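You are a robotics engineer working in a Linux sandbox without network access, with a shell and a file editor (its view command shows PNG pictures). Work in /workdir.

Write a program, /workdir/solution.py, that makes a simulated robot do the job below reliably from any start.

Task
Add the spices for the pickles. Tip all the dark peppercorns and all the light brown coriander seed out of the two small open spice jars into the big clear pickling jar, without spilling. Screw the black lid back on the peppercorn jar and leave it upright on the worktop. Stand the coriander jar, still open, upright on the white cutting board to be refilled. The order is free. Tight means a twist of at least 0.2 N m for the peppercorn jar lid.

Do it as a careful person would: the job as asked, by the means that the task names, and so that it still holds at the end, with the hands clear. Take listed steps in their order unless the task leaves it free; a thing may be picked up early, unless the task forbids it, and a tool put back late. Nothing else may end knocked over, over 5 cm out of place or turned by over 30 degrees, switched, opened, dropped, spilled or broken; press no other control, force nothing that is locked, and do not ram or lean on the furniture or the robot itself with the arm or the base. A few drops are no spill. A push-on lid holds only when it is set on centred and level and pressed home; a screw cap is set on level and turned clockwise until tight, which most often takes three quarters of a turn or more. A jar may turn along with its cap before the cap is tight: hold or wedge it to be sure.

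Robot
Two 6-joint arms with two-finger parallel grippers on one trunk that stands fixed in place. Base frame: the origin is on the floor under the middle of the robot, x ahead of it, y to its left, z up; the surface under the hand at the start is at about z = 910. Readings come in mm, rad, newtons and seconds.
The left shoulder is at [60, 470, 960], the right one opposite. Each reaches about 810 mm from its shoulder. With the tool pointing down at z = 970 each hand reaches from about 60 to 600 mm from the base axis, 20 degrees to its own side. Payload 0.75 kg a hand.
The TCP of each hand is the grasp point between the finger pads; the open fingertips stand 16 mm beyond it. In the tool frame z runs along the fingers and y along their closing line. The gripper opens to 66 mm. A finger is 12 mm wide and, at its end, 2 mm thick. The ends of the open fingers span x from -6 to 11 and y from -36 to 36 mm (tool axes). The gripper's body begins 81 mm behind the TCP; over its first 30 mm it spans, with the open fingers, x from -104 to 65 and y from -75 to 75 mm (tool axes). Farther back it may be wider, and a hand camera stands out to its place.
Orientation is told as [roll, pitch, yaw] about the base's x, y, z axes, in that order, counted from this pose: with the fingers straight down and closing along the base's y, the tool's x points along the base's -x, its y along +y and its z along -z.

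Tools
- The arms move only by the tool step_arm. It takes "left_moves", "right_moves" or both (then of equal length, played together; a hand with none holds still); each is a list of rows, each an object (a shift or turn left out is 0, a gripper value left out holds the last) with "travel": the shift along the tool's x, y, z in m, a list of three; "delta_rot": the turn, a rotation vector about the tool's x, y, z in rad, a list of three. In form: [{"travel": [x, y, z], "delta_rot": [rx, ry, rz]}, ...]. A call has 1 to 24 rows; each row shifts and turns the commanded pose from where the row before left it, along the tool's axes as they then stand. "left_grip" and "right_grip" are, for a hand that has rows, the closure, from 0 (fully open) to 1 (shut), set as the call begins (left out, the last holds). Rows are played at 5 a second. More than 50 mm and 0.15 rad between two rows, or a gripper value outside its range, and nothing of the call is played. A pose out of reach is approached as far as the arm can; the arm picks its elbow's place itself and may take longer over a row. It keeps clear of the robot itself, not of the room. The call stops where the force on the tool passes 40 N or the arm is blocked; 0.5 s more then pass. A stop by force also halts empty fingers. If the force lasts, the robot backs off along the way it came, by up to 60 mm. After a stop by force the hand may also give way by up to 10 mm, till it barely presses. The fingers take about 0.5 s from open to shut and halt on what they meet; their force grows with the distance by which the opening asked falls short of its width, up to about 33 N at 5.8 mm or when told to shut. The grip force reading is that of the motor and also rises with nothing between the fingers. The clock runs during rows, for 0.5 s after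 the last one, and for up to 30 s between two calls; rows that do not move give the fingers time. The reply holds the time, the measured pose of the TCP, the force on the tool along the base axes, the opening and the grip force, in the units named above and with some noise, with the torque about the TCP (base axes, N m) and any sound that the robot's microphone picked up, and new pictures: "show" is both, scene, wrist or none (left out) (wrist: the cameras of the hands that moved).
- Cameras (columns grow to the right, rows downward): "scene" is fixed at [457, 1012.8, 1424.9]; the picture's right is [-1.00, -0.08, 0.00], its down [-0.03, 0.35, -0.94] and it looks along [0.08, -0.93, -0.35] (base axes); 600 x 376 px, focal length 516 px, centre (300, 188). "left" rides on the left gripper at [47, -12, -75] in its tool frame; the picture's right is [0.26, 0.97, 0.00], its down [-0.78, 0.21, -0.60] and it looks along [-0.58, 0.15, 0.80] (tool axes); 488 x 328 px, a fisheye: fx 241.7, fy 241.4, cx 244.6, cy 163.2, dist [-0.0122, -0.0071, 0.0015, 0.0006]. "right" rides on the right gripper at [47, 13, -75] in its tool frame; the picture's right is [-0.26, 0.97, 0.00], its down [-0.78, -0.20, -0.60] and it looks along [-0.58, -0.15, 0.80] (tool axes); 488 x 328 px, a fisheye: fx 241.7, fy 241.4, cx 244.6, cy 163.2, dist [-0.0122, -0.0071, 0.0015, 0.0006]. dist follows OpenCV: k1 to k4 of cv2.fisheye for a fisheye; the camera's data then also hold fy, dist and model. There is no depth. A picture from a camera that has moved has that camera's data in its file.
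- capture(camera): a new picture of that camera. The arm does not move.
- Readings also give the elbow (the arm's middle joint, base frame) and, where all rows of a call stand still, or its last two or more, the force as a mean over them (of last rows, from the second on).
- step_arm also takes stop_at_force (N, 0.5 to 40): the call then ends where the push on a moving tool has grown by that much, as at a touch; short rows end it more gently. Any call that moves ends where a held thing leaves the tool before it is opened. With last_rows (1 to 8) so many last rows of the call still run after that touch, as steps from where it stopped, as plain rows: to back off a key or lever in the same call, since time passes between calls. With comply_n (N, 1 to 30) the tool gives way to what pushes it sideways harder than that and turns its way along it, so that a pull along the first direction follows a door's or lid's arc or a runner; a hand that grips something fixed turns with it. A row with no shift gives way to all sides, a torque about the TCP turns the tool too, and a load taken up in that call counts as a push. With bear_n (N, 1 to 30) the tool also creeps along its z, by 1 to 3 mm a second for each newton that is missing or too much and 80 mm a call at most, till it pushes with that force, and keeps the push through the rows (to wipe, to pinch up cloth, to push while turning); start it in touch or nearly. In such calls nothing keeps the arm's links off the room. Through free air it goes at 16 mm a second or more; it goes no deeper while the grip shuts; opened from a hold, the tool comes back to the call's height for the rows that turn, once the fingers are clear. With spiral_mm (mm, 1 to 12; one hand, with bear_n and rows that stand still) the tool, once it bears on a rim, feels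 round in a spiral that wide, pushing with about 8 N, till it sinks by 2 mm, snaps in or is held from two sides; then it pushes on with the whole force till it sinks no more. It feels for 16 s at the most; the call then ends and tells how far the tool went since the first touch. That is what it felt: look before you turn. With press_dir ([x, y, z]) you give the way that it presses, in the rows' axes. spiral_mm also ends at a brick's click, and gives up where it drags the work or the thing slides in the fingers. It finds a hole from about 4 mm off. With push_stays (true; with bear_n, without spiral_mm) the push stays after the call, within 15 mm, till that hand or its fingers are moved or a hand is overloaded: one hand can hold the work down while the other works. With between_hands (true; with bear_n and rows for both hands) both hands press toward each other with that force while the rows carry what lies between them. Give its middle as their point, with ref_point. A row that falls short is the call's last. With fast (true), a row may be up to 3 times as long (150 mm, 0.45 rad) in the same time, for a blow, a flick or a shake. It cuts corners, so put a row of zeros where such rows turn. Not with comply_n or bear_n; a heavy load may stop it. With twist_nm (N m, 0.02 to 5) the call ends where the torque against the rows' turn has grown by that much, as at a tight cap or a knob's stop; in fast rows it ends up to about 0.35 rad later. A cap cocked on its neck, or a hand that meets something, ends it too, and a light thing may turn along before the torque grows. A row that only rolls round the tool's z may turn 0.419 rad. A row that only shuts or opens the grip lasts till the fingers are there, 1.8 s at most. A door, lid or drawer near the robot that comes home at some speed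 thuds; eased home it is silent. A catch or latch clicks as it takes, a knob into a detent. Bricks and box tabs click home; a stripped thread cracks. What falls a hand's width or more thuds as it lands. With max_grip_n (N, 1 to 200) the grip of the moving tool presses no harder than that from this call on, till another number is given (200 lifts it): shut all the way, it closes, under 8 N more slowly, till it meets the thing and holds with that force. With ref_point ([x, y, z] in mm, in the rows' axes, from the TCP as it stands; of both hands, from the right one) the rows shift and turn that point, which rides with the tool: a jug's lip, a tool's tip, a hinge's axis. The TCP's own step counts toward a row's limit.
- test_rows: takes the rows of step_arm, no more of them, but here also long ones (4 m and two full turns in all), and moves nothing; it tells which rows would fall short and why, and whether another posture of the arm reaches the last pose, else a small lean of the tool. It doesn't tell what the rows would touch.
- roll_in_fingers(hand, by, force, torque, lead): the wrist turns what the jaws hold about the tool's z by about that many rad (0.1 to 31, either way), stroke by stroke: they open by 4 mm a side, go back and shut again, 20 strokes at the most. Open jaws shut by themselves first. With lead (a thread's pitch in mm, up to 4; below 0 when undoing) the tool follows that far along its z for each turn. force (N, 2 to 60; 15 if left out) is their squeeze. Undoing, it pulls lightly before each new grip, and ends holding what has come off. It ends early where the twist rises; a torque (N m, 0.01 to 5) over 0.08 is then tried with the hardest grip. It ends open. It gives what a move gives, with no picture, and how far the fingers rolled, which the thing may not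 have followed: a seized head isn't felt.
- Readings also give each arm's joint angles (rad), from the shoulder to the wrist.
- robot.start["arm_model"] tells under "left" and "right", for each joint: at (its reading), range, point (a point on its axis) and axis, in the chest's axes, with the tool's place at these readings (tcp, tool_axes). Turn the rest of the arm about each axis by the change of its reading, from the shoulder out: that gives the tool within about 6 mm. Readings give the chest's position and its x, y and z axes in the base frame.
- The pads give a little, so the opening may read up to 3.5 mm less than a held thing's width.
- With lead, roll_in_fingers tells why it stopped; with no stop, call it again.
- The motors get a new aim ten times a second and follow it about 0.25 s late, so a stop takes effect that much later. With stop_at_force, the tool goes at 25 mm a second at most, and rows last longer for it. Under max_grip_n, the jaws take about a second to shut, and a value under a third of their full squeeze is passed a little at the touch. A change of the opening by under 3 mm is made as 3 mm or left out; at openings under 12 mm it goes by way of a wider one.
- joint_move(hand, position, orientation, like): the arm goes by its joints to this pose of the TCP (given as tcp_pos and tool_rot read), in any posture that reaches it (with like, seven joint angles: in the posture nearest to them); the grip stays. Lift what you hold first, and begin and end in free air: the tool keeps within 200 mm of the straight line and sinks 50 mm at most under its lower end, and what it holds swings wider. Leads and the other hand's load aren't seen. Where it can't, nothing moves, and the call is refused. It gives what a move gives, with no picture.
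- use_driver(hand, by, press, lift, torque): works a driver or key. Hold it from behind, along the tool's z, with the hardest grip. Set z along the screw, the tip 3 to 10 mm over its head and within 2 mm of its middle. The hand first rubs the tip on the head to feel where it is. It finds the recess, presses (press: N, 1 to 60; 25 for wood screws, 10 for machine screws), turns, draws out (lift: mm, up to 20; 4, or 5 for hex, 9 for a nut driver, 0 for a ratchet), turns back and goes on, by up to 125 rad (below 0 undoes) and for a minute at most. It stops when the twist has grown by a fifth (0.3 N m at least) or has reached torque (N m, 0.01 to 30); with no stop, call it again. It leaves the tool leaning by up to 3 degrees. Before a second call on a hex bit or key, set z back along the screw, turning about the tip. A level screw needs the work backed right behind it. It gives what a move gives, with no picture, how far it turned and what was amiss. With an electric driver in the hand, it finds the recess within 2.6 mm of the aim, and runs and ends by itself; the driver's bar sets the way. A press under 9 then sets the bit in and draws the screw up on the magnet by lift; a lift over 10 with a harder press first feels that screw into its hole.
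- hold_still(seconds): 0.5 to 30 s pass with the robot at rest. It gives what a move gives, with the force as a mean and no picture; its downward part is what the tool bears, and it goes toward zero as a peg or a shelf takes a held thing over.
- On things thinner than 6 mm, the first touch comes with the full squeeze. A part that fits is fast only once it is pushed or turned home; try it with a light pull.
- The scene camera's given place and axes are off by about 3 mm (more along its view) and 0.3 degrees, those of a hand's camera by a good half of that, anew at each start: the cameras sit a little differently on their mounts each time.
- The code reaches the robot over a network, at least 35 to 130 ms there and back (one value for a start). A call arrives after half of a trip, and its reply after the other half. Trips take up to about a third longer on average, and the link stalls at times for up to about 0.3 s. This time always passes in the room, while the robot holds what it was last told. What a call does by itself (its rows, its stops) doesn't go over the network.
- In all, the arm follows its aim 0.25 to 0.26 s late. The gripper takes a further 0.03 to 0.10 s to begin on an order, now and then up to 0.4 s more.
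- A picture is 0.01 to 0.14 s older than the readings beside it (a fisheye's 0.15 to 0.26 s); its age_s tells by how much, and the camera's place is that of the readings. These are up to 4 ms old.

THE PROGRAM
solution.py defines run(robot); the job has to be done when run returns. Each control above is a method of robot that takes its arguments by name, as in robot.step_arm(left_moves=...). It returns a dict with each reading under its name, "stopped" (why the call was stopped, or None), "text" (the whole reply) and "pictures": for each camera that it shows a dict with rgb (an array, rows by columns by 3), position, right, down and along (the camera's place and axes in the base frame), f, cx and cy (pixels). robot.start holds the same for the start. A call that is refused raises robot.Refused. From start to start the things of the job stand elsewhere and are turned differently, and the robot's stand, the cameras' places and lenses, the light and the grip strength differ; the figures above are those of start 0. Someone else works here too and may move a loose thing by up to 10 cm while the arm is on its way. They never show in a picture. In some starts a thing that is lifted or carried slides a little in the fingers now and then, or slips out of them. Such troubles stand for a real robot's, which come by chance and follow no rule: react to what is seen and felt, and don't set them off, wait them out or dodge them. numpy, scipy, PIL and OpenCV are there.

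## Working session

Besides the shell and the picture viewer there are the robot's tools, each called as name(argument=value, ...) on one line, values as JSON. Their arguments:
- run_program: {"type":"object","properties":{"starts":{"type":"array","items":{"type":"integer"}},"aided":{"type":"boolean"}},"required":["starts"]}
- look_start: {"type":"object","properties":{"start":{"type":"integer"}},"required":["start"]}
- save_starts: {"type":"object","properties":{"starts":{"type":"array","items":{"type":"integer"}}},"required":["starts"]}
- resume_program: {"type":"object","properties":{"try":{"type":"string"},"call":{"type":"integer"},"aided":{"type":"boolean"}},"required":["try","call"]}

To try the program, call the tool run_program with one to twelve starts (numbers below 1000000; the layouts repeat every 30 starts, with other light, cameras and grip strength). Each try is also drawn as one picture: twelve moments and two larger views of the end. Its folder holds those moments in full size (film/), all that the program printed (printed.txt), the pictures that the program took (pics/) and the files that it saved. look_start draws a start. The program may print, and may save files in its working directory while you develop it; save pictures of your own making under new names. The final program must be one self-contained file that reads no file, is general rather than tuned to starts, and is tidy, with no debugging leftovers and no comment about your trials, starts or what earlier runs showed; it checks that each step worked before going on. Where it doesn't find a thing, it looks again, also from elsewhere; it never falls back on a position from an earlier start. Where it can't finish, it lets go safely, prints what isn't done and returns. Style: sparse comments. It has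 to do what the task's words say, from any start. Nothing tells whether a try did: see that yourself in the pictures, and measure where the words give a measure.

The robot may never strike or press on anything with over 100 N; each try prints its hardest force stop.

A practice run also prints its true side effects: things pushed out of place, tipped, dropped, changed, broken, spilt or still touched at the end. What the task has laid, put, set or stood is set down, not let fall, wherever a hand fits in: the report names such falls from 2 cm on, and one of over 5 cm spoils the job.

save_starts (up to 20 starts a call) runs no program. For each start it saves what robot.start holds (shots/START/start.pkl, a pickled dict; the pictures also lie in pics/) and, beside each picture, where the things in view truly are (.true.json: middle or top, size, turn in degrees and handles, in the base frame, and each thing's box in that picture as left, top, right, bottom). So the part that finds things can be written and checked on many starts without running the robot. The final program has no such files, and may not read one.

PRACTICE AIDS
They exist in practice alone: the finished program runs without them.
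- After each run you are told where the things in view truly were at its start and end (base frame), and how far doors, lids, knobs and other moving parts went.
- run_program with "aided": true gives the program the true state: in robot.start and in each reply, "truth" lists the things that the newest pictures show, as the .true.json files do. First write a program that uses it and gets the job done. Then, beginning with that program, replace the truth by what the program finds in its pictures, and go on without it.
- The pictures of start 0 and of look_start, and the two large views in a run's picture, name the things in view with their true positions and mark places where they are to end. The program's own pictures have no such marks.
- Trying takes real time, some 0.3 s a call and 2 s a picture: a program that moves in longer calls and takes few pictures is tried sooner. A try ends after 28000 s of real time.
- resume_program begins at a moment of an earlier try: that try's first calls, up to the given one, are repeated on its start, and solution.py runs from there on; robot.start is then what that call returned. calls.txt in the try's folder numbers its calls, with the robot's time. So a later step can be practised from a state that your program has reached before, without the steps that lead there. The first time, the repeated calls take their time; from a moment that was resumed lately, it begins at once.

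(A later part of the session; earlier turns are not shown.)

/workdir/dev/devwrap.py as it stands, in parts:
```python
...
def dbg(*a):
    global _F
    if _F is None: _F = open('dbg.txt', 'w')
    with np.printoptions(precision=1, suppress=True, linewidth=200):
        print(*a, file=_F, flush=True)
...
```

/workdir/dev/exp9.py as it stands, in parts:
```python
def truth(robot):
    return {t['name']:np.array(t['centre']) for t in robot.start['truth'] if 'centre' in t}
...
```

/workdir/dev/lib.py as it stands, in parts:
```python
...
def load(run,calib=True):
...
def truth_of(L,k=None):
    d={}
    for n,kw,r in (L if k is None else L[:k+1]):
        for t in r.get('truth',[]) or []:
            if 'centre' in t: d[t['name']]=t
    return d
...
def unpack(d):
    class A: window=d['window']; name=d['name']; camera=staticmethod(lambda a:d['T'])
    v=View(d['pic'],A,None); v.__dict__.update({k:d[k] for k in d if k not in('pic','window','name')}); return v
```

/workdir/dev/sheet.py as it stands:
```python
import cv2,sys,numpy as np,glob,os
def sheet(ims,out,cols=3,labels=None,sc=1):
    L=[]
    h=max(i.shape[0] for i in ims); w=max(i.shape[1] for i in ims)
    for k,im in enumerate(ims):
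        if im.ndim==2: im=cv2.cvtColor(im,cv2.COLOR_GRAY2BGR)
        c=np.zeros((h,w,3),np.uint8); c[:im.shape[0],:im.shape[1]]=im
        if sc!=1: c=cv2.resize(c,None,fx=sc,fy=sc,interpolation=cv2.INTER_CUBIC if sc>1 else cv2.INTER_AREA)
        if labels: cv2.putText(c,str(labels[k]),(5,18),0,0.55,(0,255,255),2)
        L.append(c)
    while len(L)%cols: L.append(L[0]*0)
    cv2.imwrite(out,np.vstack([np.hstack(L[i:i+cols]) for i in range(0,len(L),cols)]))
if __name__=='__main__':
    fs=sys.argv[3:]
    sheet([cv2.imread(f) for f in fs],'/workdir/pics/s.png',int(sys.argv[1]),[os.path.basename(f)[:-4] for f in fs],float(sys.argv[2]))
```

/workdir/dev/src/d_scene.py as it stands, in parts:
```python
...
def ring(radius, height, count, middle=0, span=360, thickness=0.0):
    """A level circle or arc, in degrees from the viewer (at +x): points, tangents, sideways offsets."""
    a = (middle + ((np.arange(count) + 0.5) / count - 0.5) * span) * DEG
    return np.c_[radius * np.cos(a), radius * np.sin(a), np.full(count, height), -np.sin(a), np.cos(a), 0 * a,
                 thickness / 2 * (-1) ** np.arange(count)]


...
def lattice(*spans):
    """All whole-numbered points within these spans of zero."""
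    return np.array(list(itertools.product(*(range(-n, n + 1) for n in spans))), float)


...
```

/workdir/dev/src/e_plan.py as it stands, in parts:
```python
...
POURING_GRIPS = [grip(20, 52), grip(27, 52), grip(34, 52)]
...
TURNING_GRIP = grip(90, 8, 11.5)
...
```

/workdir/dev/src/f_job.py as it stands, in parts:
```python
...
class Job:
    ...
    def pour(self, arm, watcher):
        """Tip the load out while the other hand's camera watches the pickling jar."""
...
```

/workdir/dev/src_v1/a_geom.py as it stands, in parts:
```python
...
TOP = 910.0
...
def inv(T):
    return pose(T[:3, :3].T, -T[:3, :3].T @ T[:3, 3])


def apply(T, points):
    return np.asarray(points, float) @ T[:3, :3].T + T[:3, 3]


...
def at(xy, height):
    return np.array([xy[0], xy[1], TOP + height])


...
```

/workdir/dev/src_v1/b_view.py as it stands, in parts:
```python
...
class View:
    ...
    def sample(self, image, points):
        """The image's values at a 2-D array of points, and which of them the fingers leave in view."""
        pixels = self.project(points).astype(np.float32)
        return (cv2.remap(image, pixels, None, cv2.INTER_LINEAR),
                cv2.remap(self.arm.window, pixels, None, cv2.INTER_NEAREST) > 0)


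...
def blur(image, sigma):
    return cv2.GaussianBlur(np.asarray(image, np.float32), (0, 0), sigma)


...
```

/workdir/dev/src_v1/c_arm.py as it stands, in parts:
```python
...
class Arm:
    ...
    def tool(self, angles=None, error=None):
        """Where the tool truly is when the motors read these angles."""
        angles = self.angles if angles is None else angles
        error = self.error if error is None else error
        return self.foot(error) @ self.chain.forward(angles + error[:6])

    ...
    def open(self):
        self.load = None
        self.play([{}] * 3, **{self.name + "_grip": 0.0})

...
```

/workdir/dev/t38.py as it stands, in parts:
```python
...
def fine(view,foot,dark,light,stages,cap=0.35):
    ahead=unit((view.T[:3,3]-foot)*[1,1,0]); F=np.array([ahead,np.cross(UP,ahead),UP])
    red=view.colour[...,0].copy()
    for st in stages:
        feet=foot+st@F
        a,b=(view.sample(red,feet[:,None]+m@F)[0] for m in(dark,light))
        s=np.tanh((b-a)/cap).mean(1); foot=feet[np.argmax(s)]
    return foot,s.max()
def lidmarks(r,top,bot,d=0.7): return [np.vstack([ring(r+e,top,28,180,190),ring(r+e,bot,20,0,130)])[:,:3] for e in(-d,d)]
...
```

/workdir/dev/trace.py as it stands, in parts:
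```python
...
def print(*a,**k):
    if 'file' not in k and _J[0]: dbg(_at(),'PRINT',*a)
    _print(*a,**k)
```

```bash
cd /workdir/dev && cat > t41.py <<'E'
exec(open('t38.py').read().split("if __name__")[0])
G=sum([pickle.load(open(f,'rb')) for f in sorted(glob.glob('/workdir/runs/021*/regrip.pkl'))],[]); 
R=[]
for g in G:
    s=[s for s in S if s['run']==g['run']][0]; g0,g1=map(unpack,s['grip']); v0=unpack(s['views'][0])
    lf,ls=fine(g0,(g0.tool@TURNING_GRIP)[:3,3],*lidmarks(20,14.5,0),[lattice(7,7,5),lattice(5,5,5)*.25])
    h=apply(inv(g1.tool),lf); h[1]=0; off=apply(v0.tool,h)-v0.truth['peppercorn jar lid']['centre']
    v=unpack(g); l=v.truth['peppercorn jar lid']; true=l['centre']+off; guess=at(v.tool[:3,3],84)
    R.append((g,v,l,true,guess))
for span,d in (200,.7),(220,.7),(220,1.0),(180,.7):
    M=[ring(20+e,14.5,40,180,span)[:,:3] for e in(-d,d)]; E=[]
    for g,v,l,true,guess in R:
        f,sc=fine(v,guess,*M,[lattice(14,14,0),lattice(4,4,0)*.3])
        f3,sc3=fine(v,f,*M,[lattice(6,3,6),lattice(4,4,4)*.3])
        E.append([int(g['run'][9:]),l['tilt'],*((f-true)@v.tool[:3,:3])[:2],sc,f3[2]-TOP,true[2]-TOP,sc3])
    E=np.array(E); ok=E[:,1]<5; print(span,d,E[ok,2:5].mean(0),E[ok,2:5].std(0),'z',(E[ok,5]-E[ok,6]).mean(),(E[ok,5]-E[ok,6]).std())
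    if (span,d)==(220,.7): print(E)
E
export OMP_NUM_THREADS=1; python3 t41.py | head -70
```

```text
200 0.7 [45.03  5.14  0.54] [66.4   8.96  0.24] z 26.578767320124427 40.947549424693364
220 0.7 [44.35  4.64  0.54] [65.44  9.08  0.24] z 26.71019589155298 40.02209454101964
[[  0.     0.   126.4   12.68   0.24  90.    -0.66   0.25]
 [  0.     0.     0.34   0.58   0.93  86.6   84.34   0.96]
 [  0.     0.     0.45   0.43   0.93  84.    83.34   0.93]
 [  0.     1.     1.54   0.04   0.91  83.1   82.34   0.94]
 [  0.     0.     1.25  -0.43   0.65  85.    81.34   0.64]
 [  1.     0.   140.14  28.3    0.24  86.3   -0.56   0.23]
 [  1.     0.   148.57   6.86   0.25  80.8   -0.56   0.27]
 [  1.    33.     2.2   -0.9    0.44  86.2   88.44   0.45]
 [  1.    35.     6.72  -0.71   0.53  86.9   86.44   0.55]
 [  1.     4.    -0.97   0.04   0.7   82.8   85.44   0.68]
 [ 10.     0.   127.05  13.48   0.23  89.1   -1.     0.24]
 [ 10.     1.     0.51   0.9    0.79  82.8   82.     0.81]
 [ 11.     0.   128.54   7.42   0.25  79.9    0.07   0.24]
 [ 11.     0.   133.56   7.35   0.2   87.3    0.07   0.19]
 [ 11.     0.     0.23  -0.34   0.49  83.    83.07   0.49]
 [ 11.     0.     0.85   0.03   0.55  82.4   82.07   0.55]
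 [ 13.     0.   158.15  -1.96   0.21  83.     0.87   0.22]
 [ 13.     1.    -1.77   0.55   0.58  82.8   85.87   0.57]
 [ 13.     1.    -0.43  -0.5    0.48  80.3   83.87   0.49]
 [ 13.     1.     0.7    0.2    0.45  79.3   82.87   0.46]
 [ 17.     0.   153.39  19.45   0.17  87.8   -0.52   0.22]
 [ 17.     0.    -0.48  -0.05   0.7   84.    84.48   0.7 ]
 [ 17.     0.     0.55  -0.13   0.68  83.4   82.48   0.69]
 [ 17.     0.     1.71  -0.95   0.64  81.4   81.48   0.66]
 [  2.     0.    -1.5    0.48   0.78  84.    85.07   0.78]
 [  2.     2.     0.38   0.27   0.68  82.4   84.07   0.7 ]
 [  2.     1.     0.52   0.09   0.66  80.7   82.07   0.71]
 [  2.     0.     0.36  -0.41   0.75  82.    83.07   0.78]
 [  2.     0.     1.12   0.96   0.83  80.7   82.07   0.85]
 [ 25.     0.   127.18  11.06   0.24  88.7   -1.53   0.24]
 [ 25.     1.    -1.03   0.07   0.76  82.1   81.47   0.77]
 [ 25.     0.    -0.03  -0.07   0.74  82.3   81.47   0.76]
 [ 27.     0.   153.64  17.76   0.17  88.3   -0.61   0.21]
 [ 27.    29.     2.15  -0.46   0.61  83.7   87.39   0.62]
 [ 27.    90.   236.75  68.19   0.46  85.9   12.39   0.48]
 [  7.     0.   148.95  38.93   0.25  77.8    1.36   0.32]
 [  7.     1.     0.9   -0.68   0.63  82.7   84.36   0.65]
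 [  7.     0.     1.69  -0.22   0.57  81.3   83.36   0.6 ]
 [  8.     1.    -0.19   0.29   0.47  86.2   80.53   0.48]]
220 1.0 [45.14  4.64  0.57] [66.63  9.16  0.24] z 26.22162446298157 39.87071837106131
180 0.7 [42.35  5.03  0.55] [62.24  9.14  0.24] z 25.535910177267283 40.68681576533704
```

```bash
cd /workdir/dev && cat t32.py; ls ../runs | tr '\n' ' '; grep -c "> pour" ../runs/0{18,19,20}*/dbg.txt
```

```text
exec(open('lib.py').read())
import re
ims=[]
for run in sys.argv[1:]:
    L,arms,V=load(run)
    D=open(f'/workdir/runs/{run}/dbg.txt').read().split('\n')
    pours=[(int(l.split()[0]),l.split()[4]) for l in D if '> pour' in l]
    for c,h in pours:
        vs=[v for v in V if v.call>c and v.arm.name==h][:4]
        for v in (vs[0],vs[2],vs[3]):
            ims.append(cv2.resize((255*(v.rgb/255.)**0.8).astype(np.uint8)[...,::-1],None,fx=0.66,fy=0.66))
rows=[np.hstack(ims[i:i+6]) for i in range(0,len(ims)-5,6)]
cv2.imwrite('/workdir/pics/s.png',np.vstack(rows))
003_start0 004_start0 004_start1 004_start2 005_start0 006_start0 007_start0 008_start0 009_start0 010_start0 011_start0 012_start0 013_start0 014_start0 015_start11 015_start14 015_start17 015_start19 015_start22 015_start23 015_start25 015_start28 015_start3 015_start6 015_start7 015_start9 016_start0 016_start3 016_start8 017_start3 017_start8 018_start3 018_start8 019_start3 019_start8 020_start0 020_start1 020_start10 020_start2 020_start4 020_start5 020_start6 020_start7 021_start0 021_start1 021_start10 021_start11 021_start13 021_start17 021_start2 021_start25 021_start27 021_start5 021_start7 021_start8 ../runs/018_start3/dbg.txt:1
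../runs/018_start8/dbg.txt:1
../runs/019_start3/dbg.txt:3
../runs/019_start8/dbg.txt:2
../runs/020_start0/dbg.txt:2
../runs/020_start1/dbg.txt:2
../runs/020_start10/dbg.txt:3
../runs/020_start2/dbg.txt:2
../runs/020_start4/dbg.txt:1
../runs/020_start5/dbg.txt:2
../runs/020_start6/dbg.txt:2
../runs/020_start7/dbg.txt:2
```

```bash
cd /workdir/dev && cat > mkpour.py <<'E'
exec(open('lib.py').read())
run=sys.argv[1]; L,arms,V=load(run); D=open(f'/workdir/runs/{run}/dbg.txt').read().split('\n'); out=[]
def pack(v):
    r=L[v.call][2]; return dict(pic=r['pictures'][v.arm.name],T=v.T,tool=v.arm.tool(v.angles),window=v.arm.window,name=v.arm.name,call=v.call,width=v.width,truth=truth_of(L,v.call),run=run)
ev=[(int(l.split()[0]),l.split()) for l in D if ' > ' in l and 'inspect' not in l]
for n,(c,l) in enumerate(ev):
    if l[3]=='pour':
        e=ev[n+1][0] if n+1<len(ev) else len(L)
        vs=[v for v in V if c<v.call<=e and v.arm.name==l[4]]
        out.append([pack(v) for v in vs])
pickle.dump(out,open(f'/workdir/runs/{run}/pour.pkl','wb'))
print(run,[[ (d['call'],round(math.degrees(math.acos((d['tool']@POURING_GRIPS[0])[2,2])))) for d in o] for o in out])
E
export OMP_NUM_THREADS=1; for r in 019_start3 019_start8 020_start0 020_start1 020_start10 020_start2 020_start5 020_start6 020_start7; do python3 mkpour.py $r; done 2>&1 | head -30
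```

```text
019_start3 [[(60, 61), (65, 114), (72, 155), (74, 10)], [], [(133, 60), (139, 114), (146, 155), (148, 10)]]
019_start8 [[(61, 61), (66, 114), (73, 155), (75, 10)], [(109, 61), (116, 61)]]
020_start0 [[(64, 60), (72, 114), (79, 155), (81, 9)], [(110, 61), (115, 114), (122, 155), (124, 10)]]
020_start1 [[(65, 60), (71, 114), (78, 155), (80, 10)], [(110, 61), (116, 114), (123, 155), (125, 10)]]
020_start10 [[(112, 61), (118, 113), (125, 155), (127, 10)], [], [(252, 61), (257, 114), (264, 155), (266, 10)]]
020_start2 [[(59, 61), (69, 114), (76, 156), (78, 10)], [(113, 60), (122, 60), (127, 114), (134, 155), (136, 10)]]
020_start5 [[(64, 60), (75, 114), (82, 156), (84, 10)], [(117, 61), (123, 114), (130, 156), (132, 10)]]
020_start6 [[(61, 61), (68, 114), (75, 156), (77, 10)], []]
020_start7 [[(64, 60), (69, 114), (76, 155), (78, 9)], [(115, 60), (123, 114), (130, 156), (132, 11)]]
```

```bash
cd /workdir/dev && cat > t42.py <<'E'
exec(open('lib.py').read())
P=[o for f in sorted(glob.glob('/workdir/runs/0*/pour.pkl')) for o in pickle.load(open(f,'rb')) if len(o)>=4]
ims=[]
for o in P[2:8]:
    for d in (o[-4],o[-2],o[-1]):
        v=unpack(d); im=(255*(v.rgb/255.)**0.8).astype(np.uint8)[...,::-1]
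        ims.append(cv2.resize(im[:,110:380],None,fx=0.85,fy=0.85))
cv2.imwrite('/workdir/pics/s.png',np.vstack([np.hstack(ims[i:i+6]) for i in range(0,18,6)]))
E
python3 t42.py
```

```text
(no output)
```

View /workdir/pics/s.png

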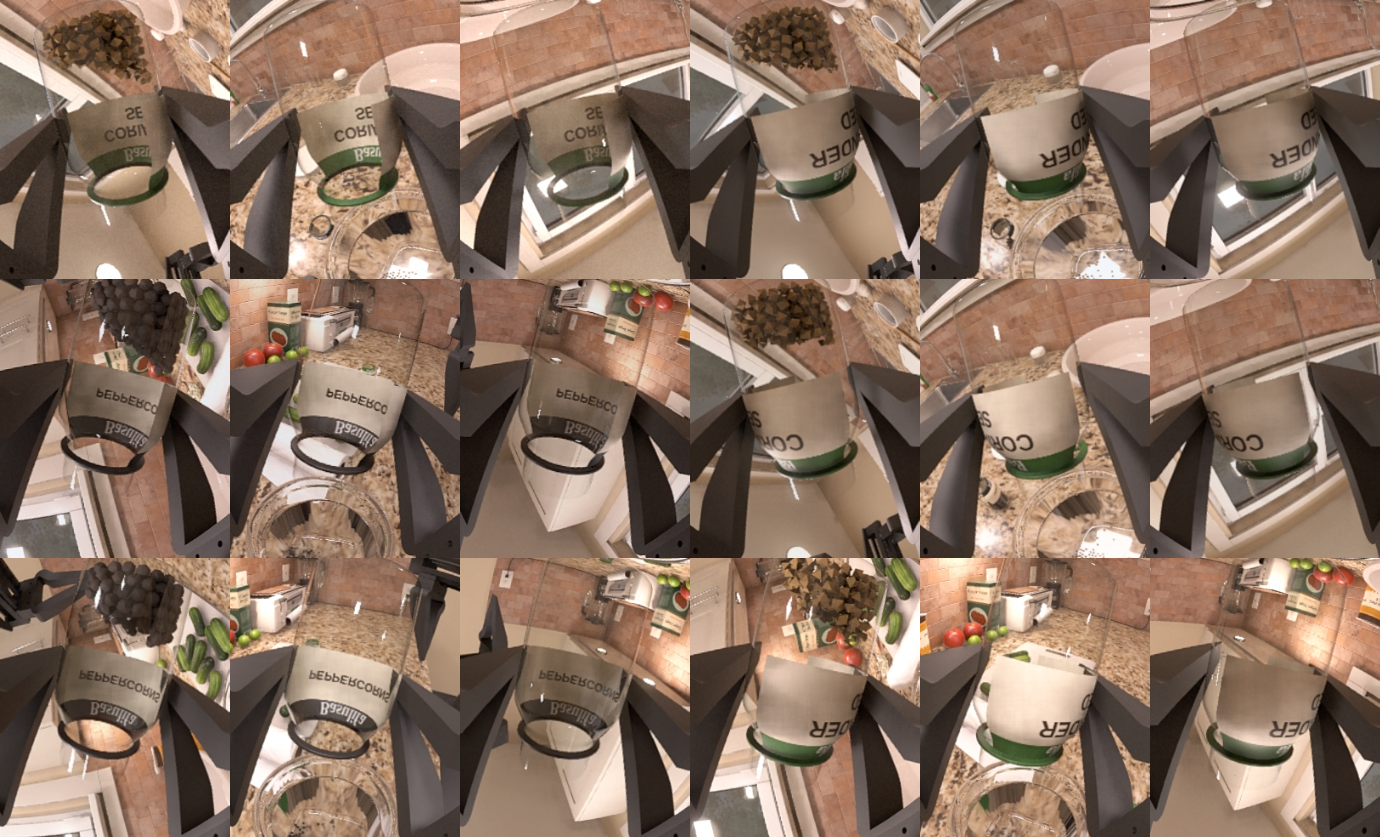

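```bash
cd /workdir/dev && cat > t43.py <<'E'
exec(open('lib.py').read())
P=[o for f in sorted(glob.glob('/workdir/runs/0*/pour.pkl')) for o in pickle.load(open(f,'rb')) if len(o)>=4]
pts=lattice(4,4,2)*[4,4,3]+[0,0,10]; pts=pts[np.hypot(pts[:,0],pts[:,1])<17]
def dark(d,th):
    v=unpack(d); best=None
    p=apply(v.tool@POURING_GRIPS[0],pts)[None]
    g,seen=v.sample(blur(v.gray,1.5),p)
    return (g<th*np.percentile(v.gray,80))[0]&seen[0],seen.mean()
for o in P:
    out=[]
    for th in .4,.5,.6:
        b,s=dark(o[-4],th); a1,_=dark(o[-2],th); a2,_=dark(o[-1],th)
        out.append('%.2f %.2f %.2f %.2f |'%(b.mean(),a1.mean(),a2.mean(),(a1&a2).mean()))
    print(o[0]['run'],o[0]['name'],'%.2f'%s,*out)
E
python3 t43.py
```

```text
019_start3 right 0.99 0.75 0.00 0.00 0.00 | 0.88 0.02 0.00 0.00 | 0.94 0.04 0.00 0.00 |
019_start3 left 0.99 0.88 0.00 0.05 0.00 | 0.95 0.02 0.11 0.00 | 0.96 0.05 0.20 0.00 |
019_start8 right 1.00 0.84 0.00 0.00 0.00 | 0.92 0.01 0.00 0.00 | 0.97 0.02 0.00 0.00 |
020_start0 right 1.00 0.77 0.00 0.00 0.00 | 0.93 0.01 0.00 0.00 | 0.97 0.07 0.00 0.00 |
020_start0 left 1.00 0.93 0.09 0.01 0.00 | 0.98 0.21 0.07 0.00 | 0.99 0.33 0.23 0.05 |
020_start1 right 1.00 0.80 0.00 0.00 0.00 | 0.92 0.02 0.00 0.00 | 0.96 0.06 0.00 0.00 |
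020_start1 left 1.00 0.94 0.00 0.07 0.00 | 0.97 0.00 0.17 0.00 | 0.98 0.03 0.38 0.02 |
020_start10 left 1.00 0.48 0.11 0.00 0.00 | 0.73 0.22 0.06 0.00 | 0.90 0.36 0.24 0.03 |
020_start10 left 1.00 0.90 0.10 0.01 0.00 | 0.97 0.22 0.08 0.00 | 0.98 0.36 0.23 0.03 |
020_start2 right 1.00 0.63 0.00 0.00 0.00 | 0.78 0.04 0.00 0.00 | 0.87 0.09 0.00 0.00 |
020_start2 left 1.00 0.97 0.08 0.01 0.00 | 0.99 0.19 0.05 0.00 | 0.99 0.31 0.16 0.03 |
020_start5 right 0.99 0.88 0.03 0.00 0.00 | 0.95 0.07 0.00 0.00 | 0.96 0.17 0.00 0.00 |
020_start5 left 1.00 0.98 0.05 0.07 0.01 | 0.99 0.11 0.11 0.05 | 0.99 0.22 0.23 0.09 |
020_start6 right 1.00 0.74 0.00 0.00 0.00 | 0.90 0.02 0.00 0.00 | 0.94 0.04 0.00 0.00 |
020_start7 right 1.00 0.66 0.00 0.00 0.00 | 0.82 0.01 0.00 0.00 | 0.90 0.03 0.00 0.00 |
020_start7 left 1.00 0.91 0.04 0.11 0.01 | 0.93 0.06 0.19 0.03 | 0.96 0.16 0.32 0.08 |
```

```bash
cd /workdir/dev && cat slips.py; export OMP_NUM_THREADS=1; python3 slips.py 019 020 021 2>&1 | cut -c1-220 | head -40
```

```text
import pickle,glob,sys,numpy as np
for d in sorted(sum([glob.glob(f'/workdir/runs/{p}*/') for p in sys.argv[1:]],[])):
    L=pickle.load(open(d+'log.pkl','rb')); out=[]
    for h in('left','right'):
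        on=None
        for i,(n,k,r) in enumerate(L):
            w,f=r[h+'_gripper_width'],r[h+'_finger_force']
            if k.get(h+'_grip')==1 and w>30: on=(i,r['t'],r[h+'_tcp_pos'],w); continue
            if on and k.get(h+'_grip')==0:
                if r['t']-on[1]>0 and zmax-on[2][2]>28: out.append((on[1],'%s%d:%.0fs'%(h[0],on[3],r['t']-on[1])))
                on=None
            zmax=r[h+'_tcp_pos'][2] if not on or i==on[0]+1 else max(zmax,r[h+'_tcp_pos'][2])
            if on and (f<8 or w<on[3]-7 or 'left the tool' in (r['stopped'] or '')):
                p=L[i-1][2]
                out.append((on[1],'\n   SLIP %s call %d w0 %.1f held %.1f-%.1fs dz %.0f-%.0f rows %d w %.1f f %.0f %s %s\n  '%(h,i,on[3],p['t']-on[1],r['t']-on[1],p[h+'_tcp_pos'][2]-on[2][2],r[h+'_tcp_pos'][2]-on[2][2],len(k.get(h+'_moves',[])),w,f,(r['stopped'] or '')[:17],[l for l in r['text'].split('\n') if l.startswith('heard')]))); on=None
    print(d.split('/')[-2],*[o[1] for o in sorted(out)])
019_start3 r44:59s 
   SLIP left call 102 w0 45.6 held 7.1-9.4s dz 41-219 rows 20 w 0.0 f 25 stopped in row 6  ['heard: thud']
   l44:71s l39:20s l39:42s
019_start8 r45:60s
020_start0 r45:66s l45:56s l38:12s l38:133s r38:14s r45:16s r38:153s r45:27s
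020_start1 r46:68s l46:59s l39:12s l38:49s r39:14s r46:17s
020_start10 
   SLIP right call 55 w0 46.1 held 0.8-2.8s dz -0-37 rows 4 w 36.0 f 32  []
   r44:20s l45:59s 
   SLIP right call 156 w0 44.7 held 0.7-2.6s dz 0-33 rows 4 w 35.4 f 32  []
   r45:20s l45:5s 
   SLIP left call 227 w0 46.4 held 7.4-10.1s dz 39-291 rows 17 w 0.0 f 24 stopped in row 8  ['heard: thud']
   l45:56s l39:10s l38:155s l38:153s l39:165s l39:53s
020_start2 r45:67s l45:79s l39:154s
020_start4 
   SLIP right call 57 w0 45.8 held 6.9-9.0s dz 38-189 rows 24 w 0.0 f 21 stopped in row 6  []
  
020_start5 r45:66s l46:57s l39:146s
020_start6 r44:68s r45:20s
020_start7 r46:65s l46:76s l38:23s l45:16s 
   SLIP right call 280 w0 45.8 held 71.3-73.1s dz -1--1 rows 0 w 45.8 f 33 stopped in row 4  []
   
   SLIP left call 280 w0 39.1 held 54.1-55.9s dz 113-136 rows 12 w 0.0 f 25 stopped in row 4  []
   l45:41s 
   SLIP left call 382 w0 45.6 held 0.8-2.6s dz 0-38 rows 4 w 34.8 f 33  []
  
021_start0 l39:8s l45:22s l38:79s
021_start1 l39:11s l46:11s l39:50s
021_start10 l39:12s l44:21s l39:60s
021_start11 l39:20s l39:52s
021_start13 l45:13s l39:47s
021_start17 l39:20s l38:75s
021_start2 l45:18s l39:47s
021_start25 l39:13s l46:14s l38:48s
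021_start27 l39:12s l46:10s l39:48s
021_start5 
   SLIP left call 55 w0 44.8 held 2.2-3.2s dz 36-38 rows 0 w 37.7 f 31  []
   l45:11s l38:116s
021_start7 
   SLIP left call 57 w0 45.8 held 0.8-2.7s dz 0-40 rows 4 w 34.2 f 28  []
```

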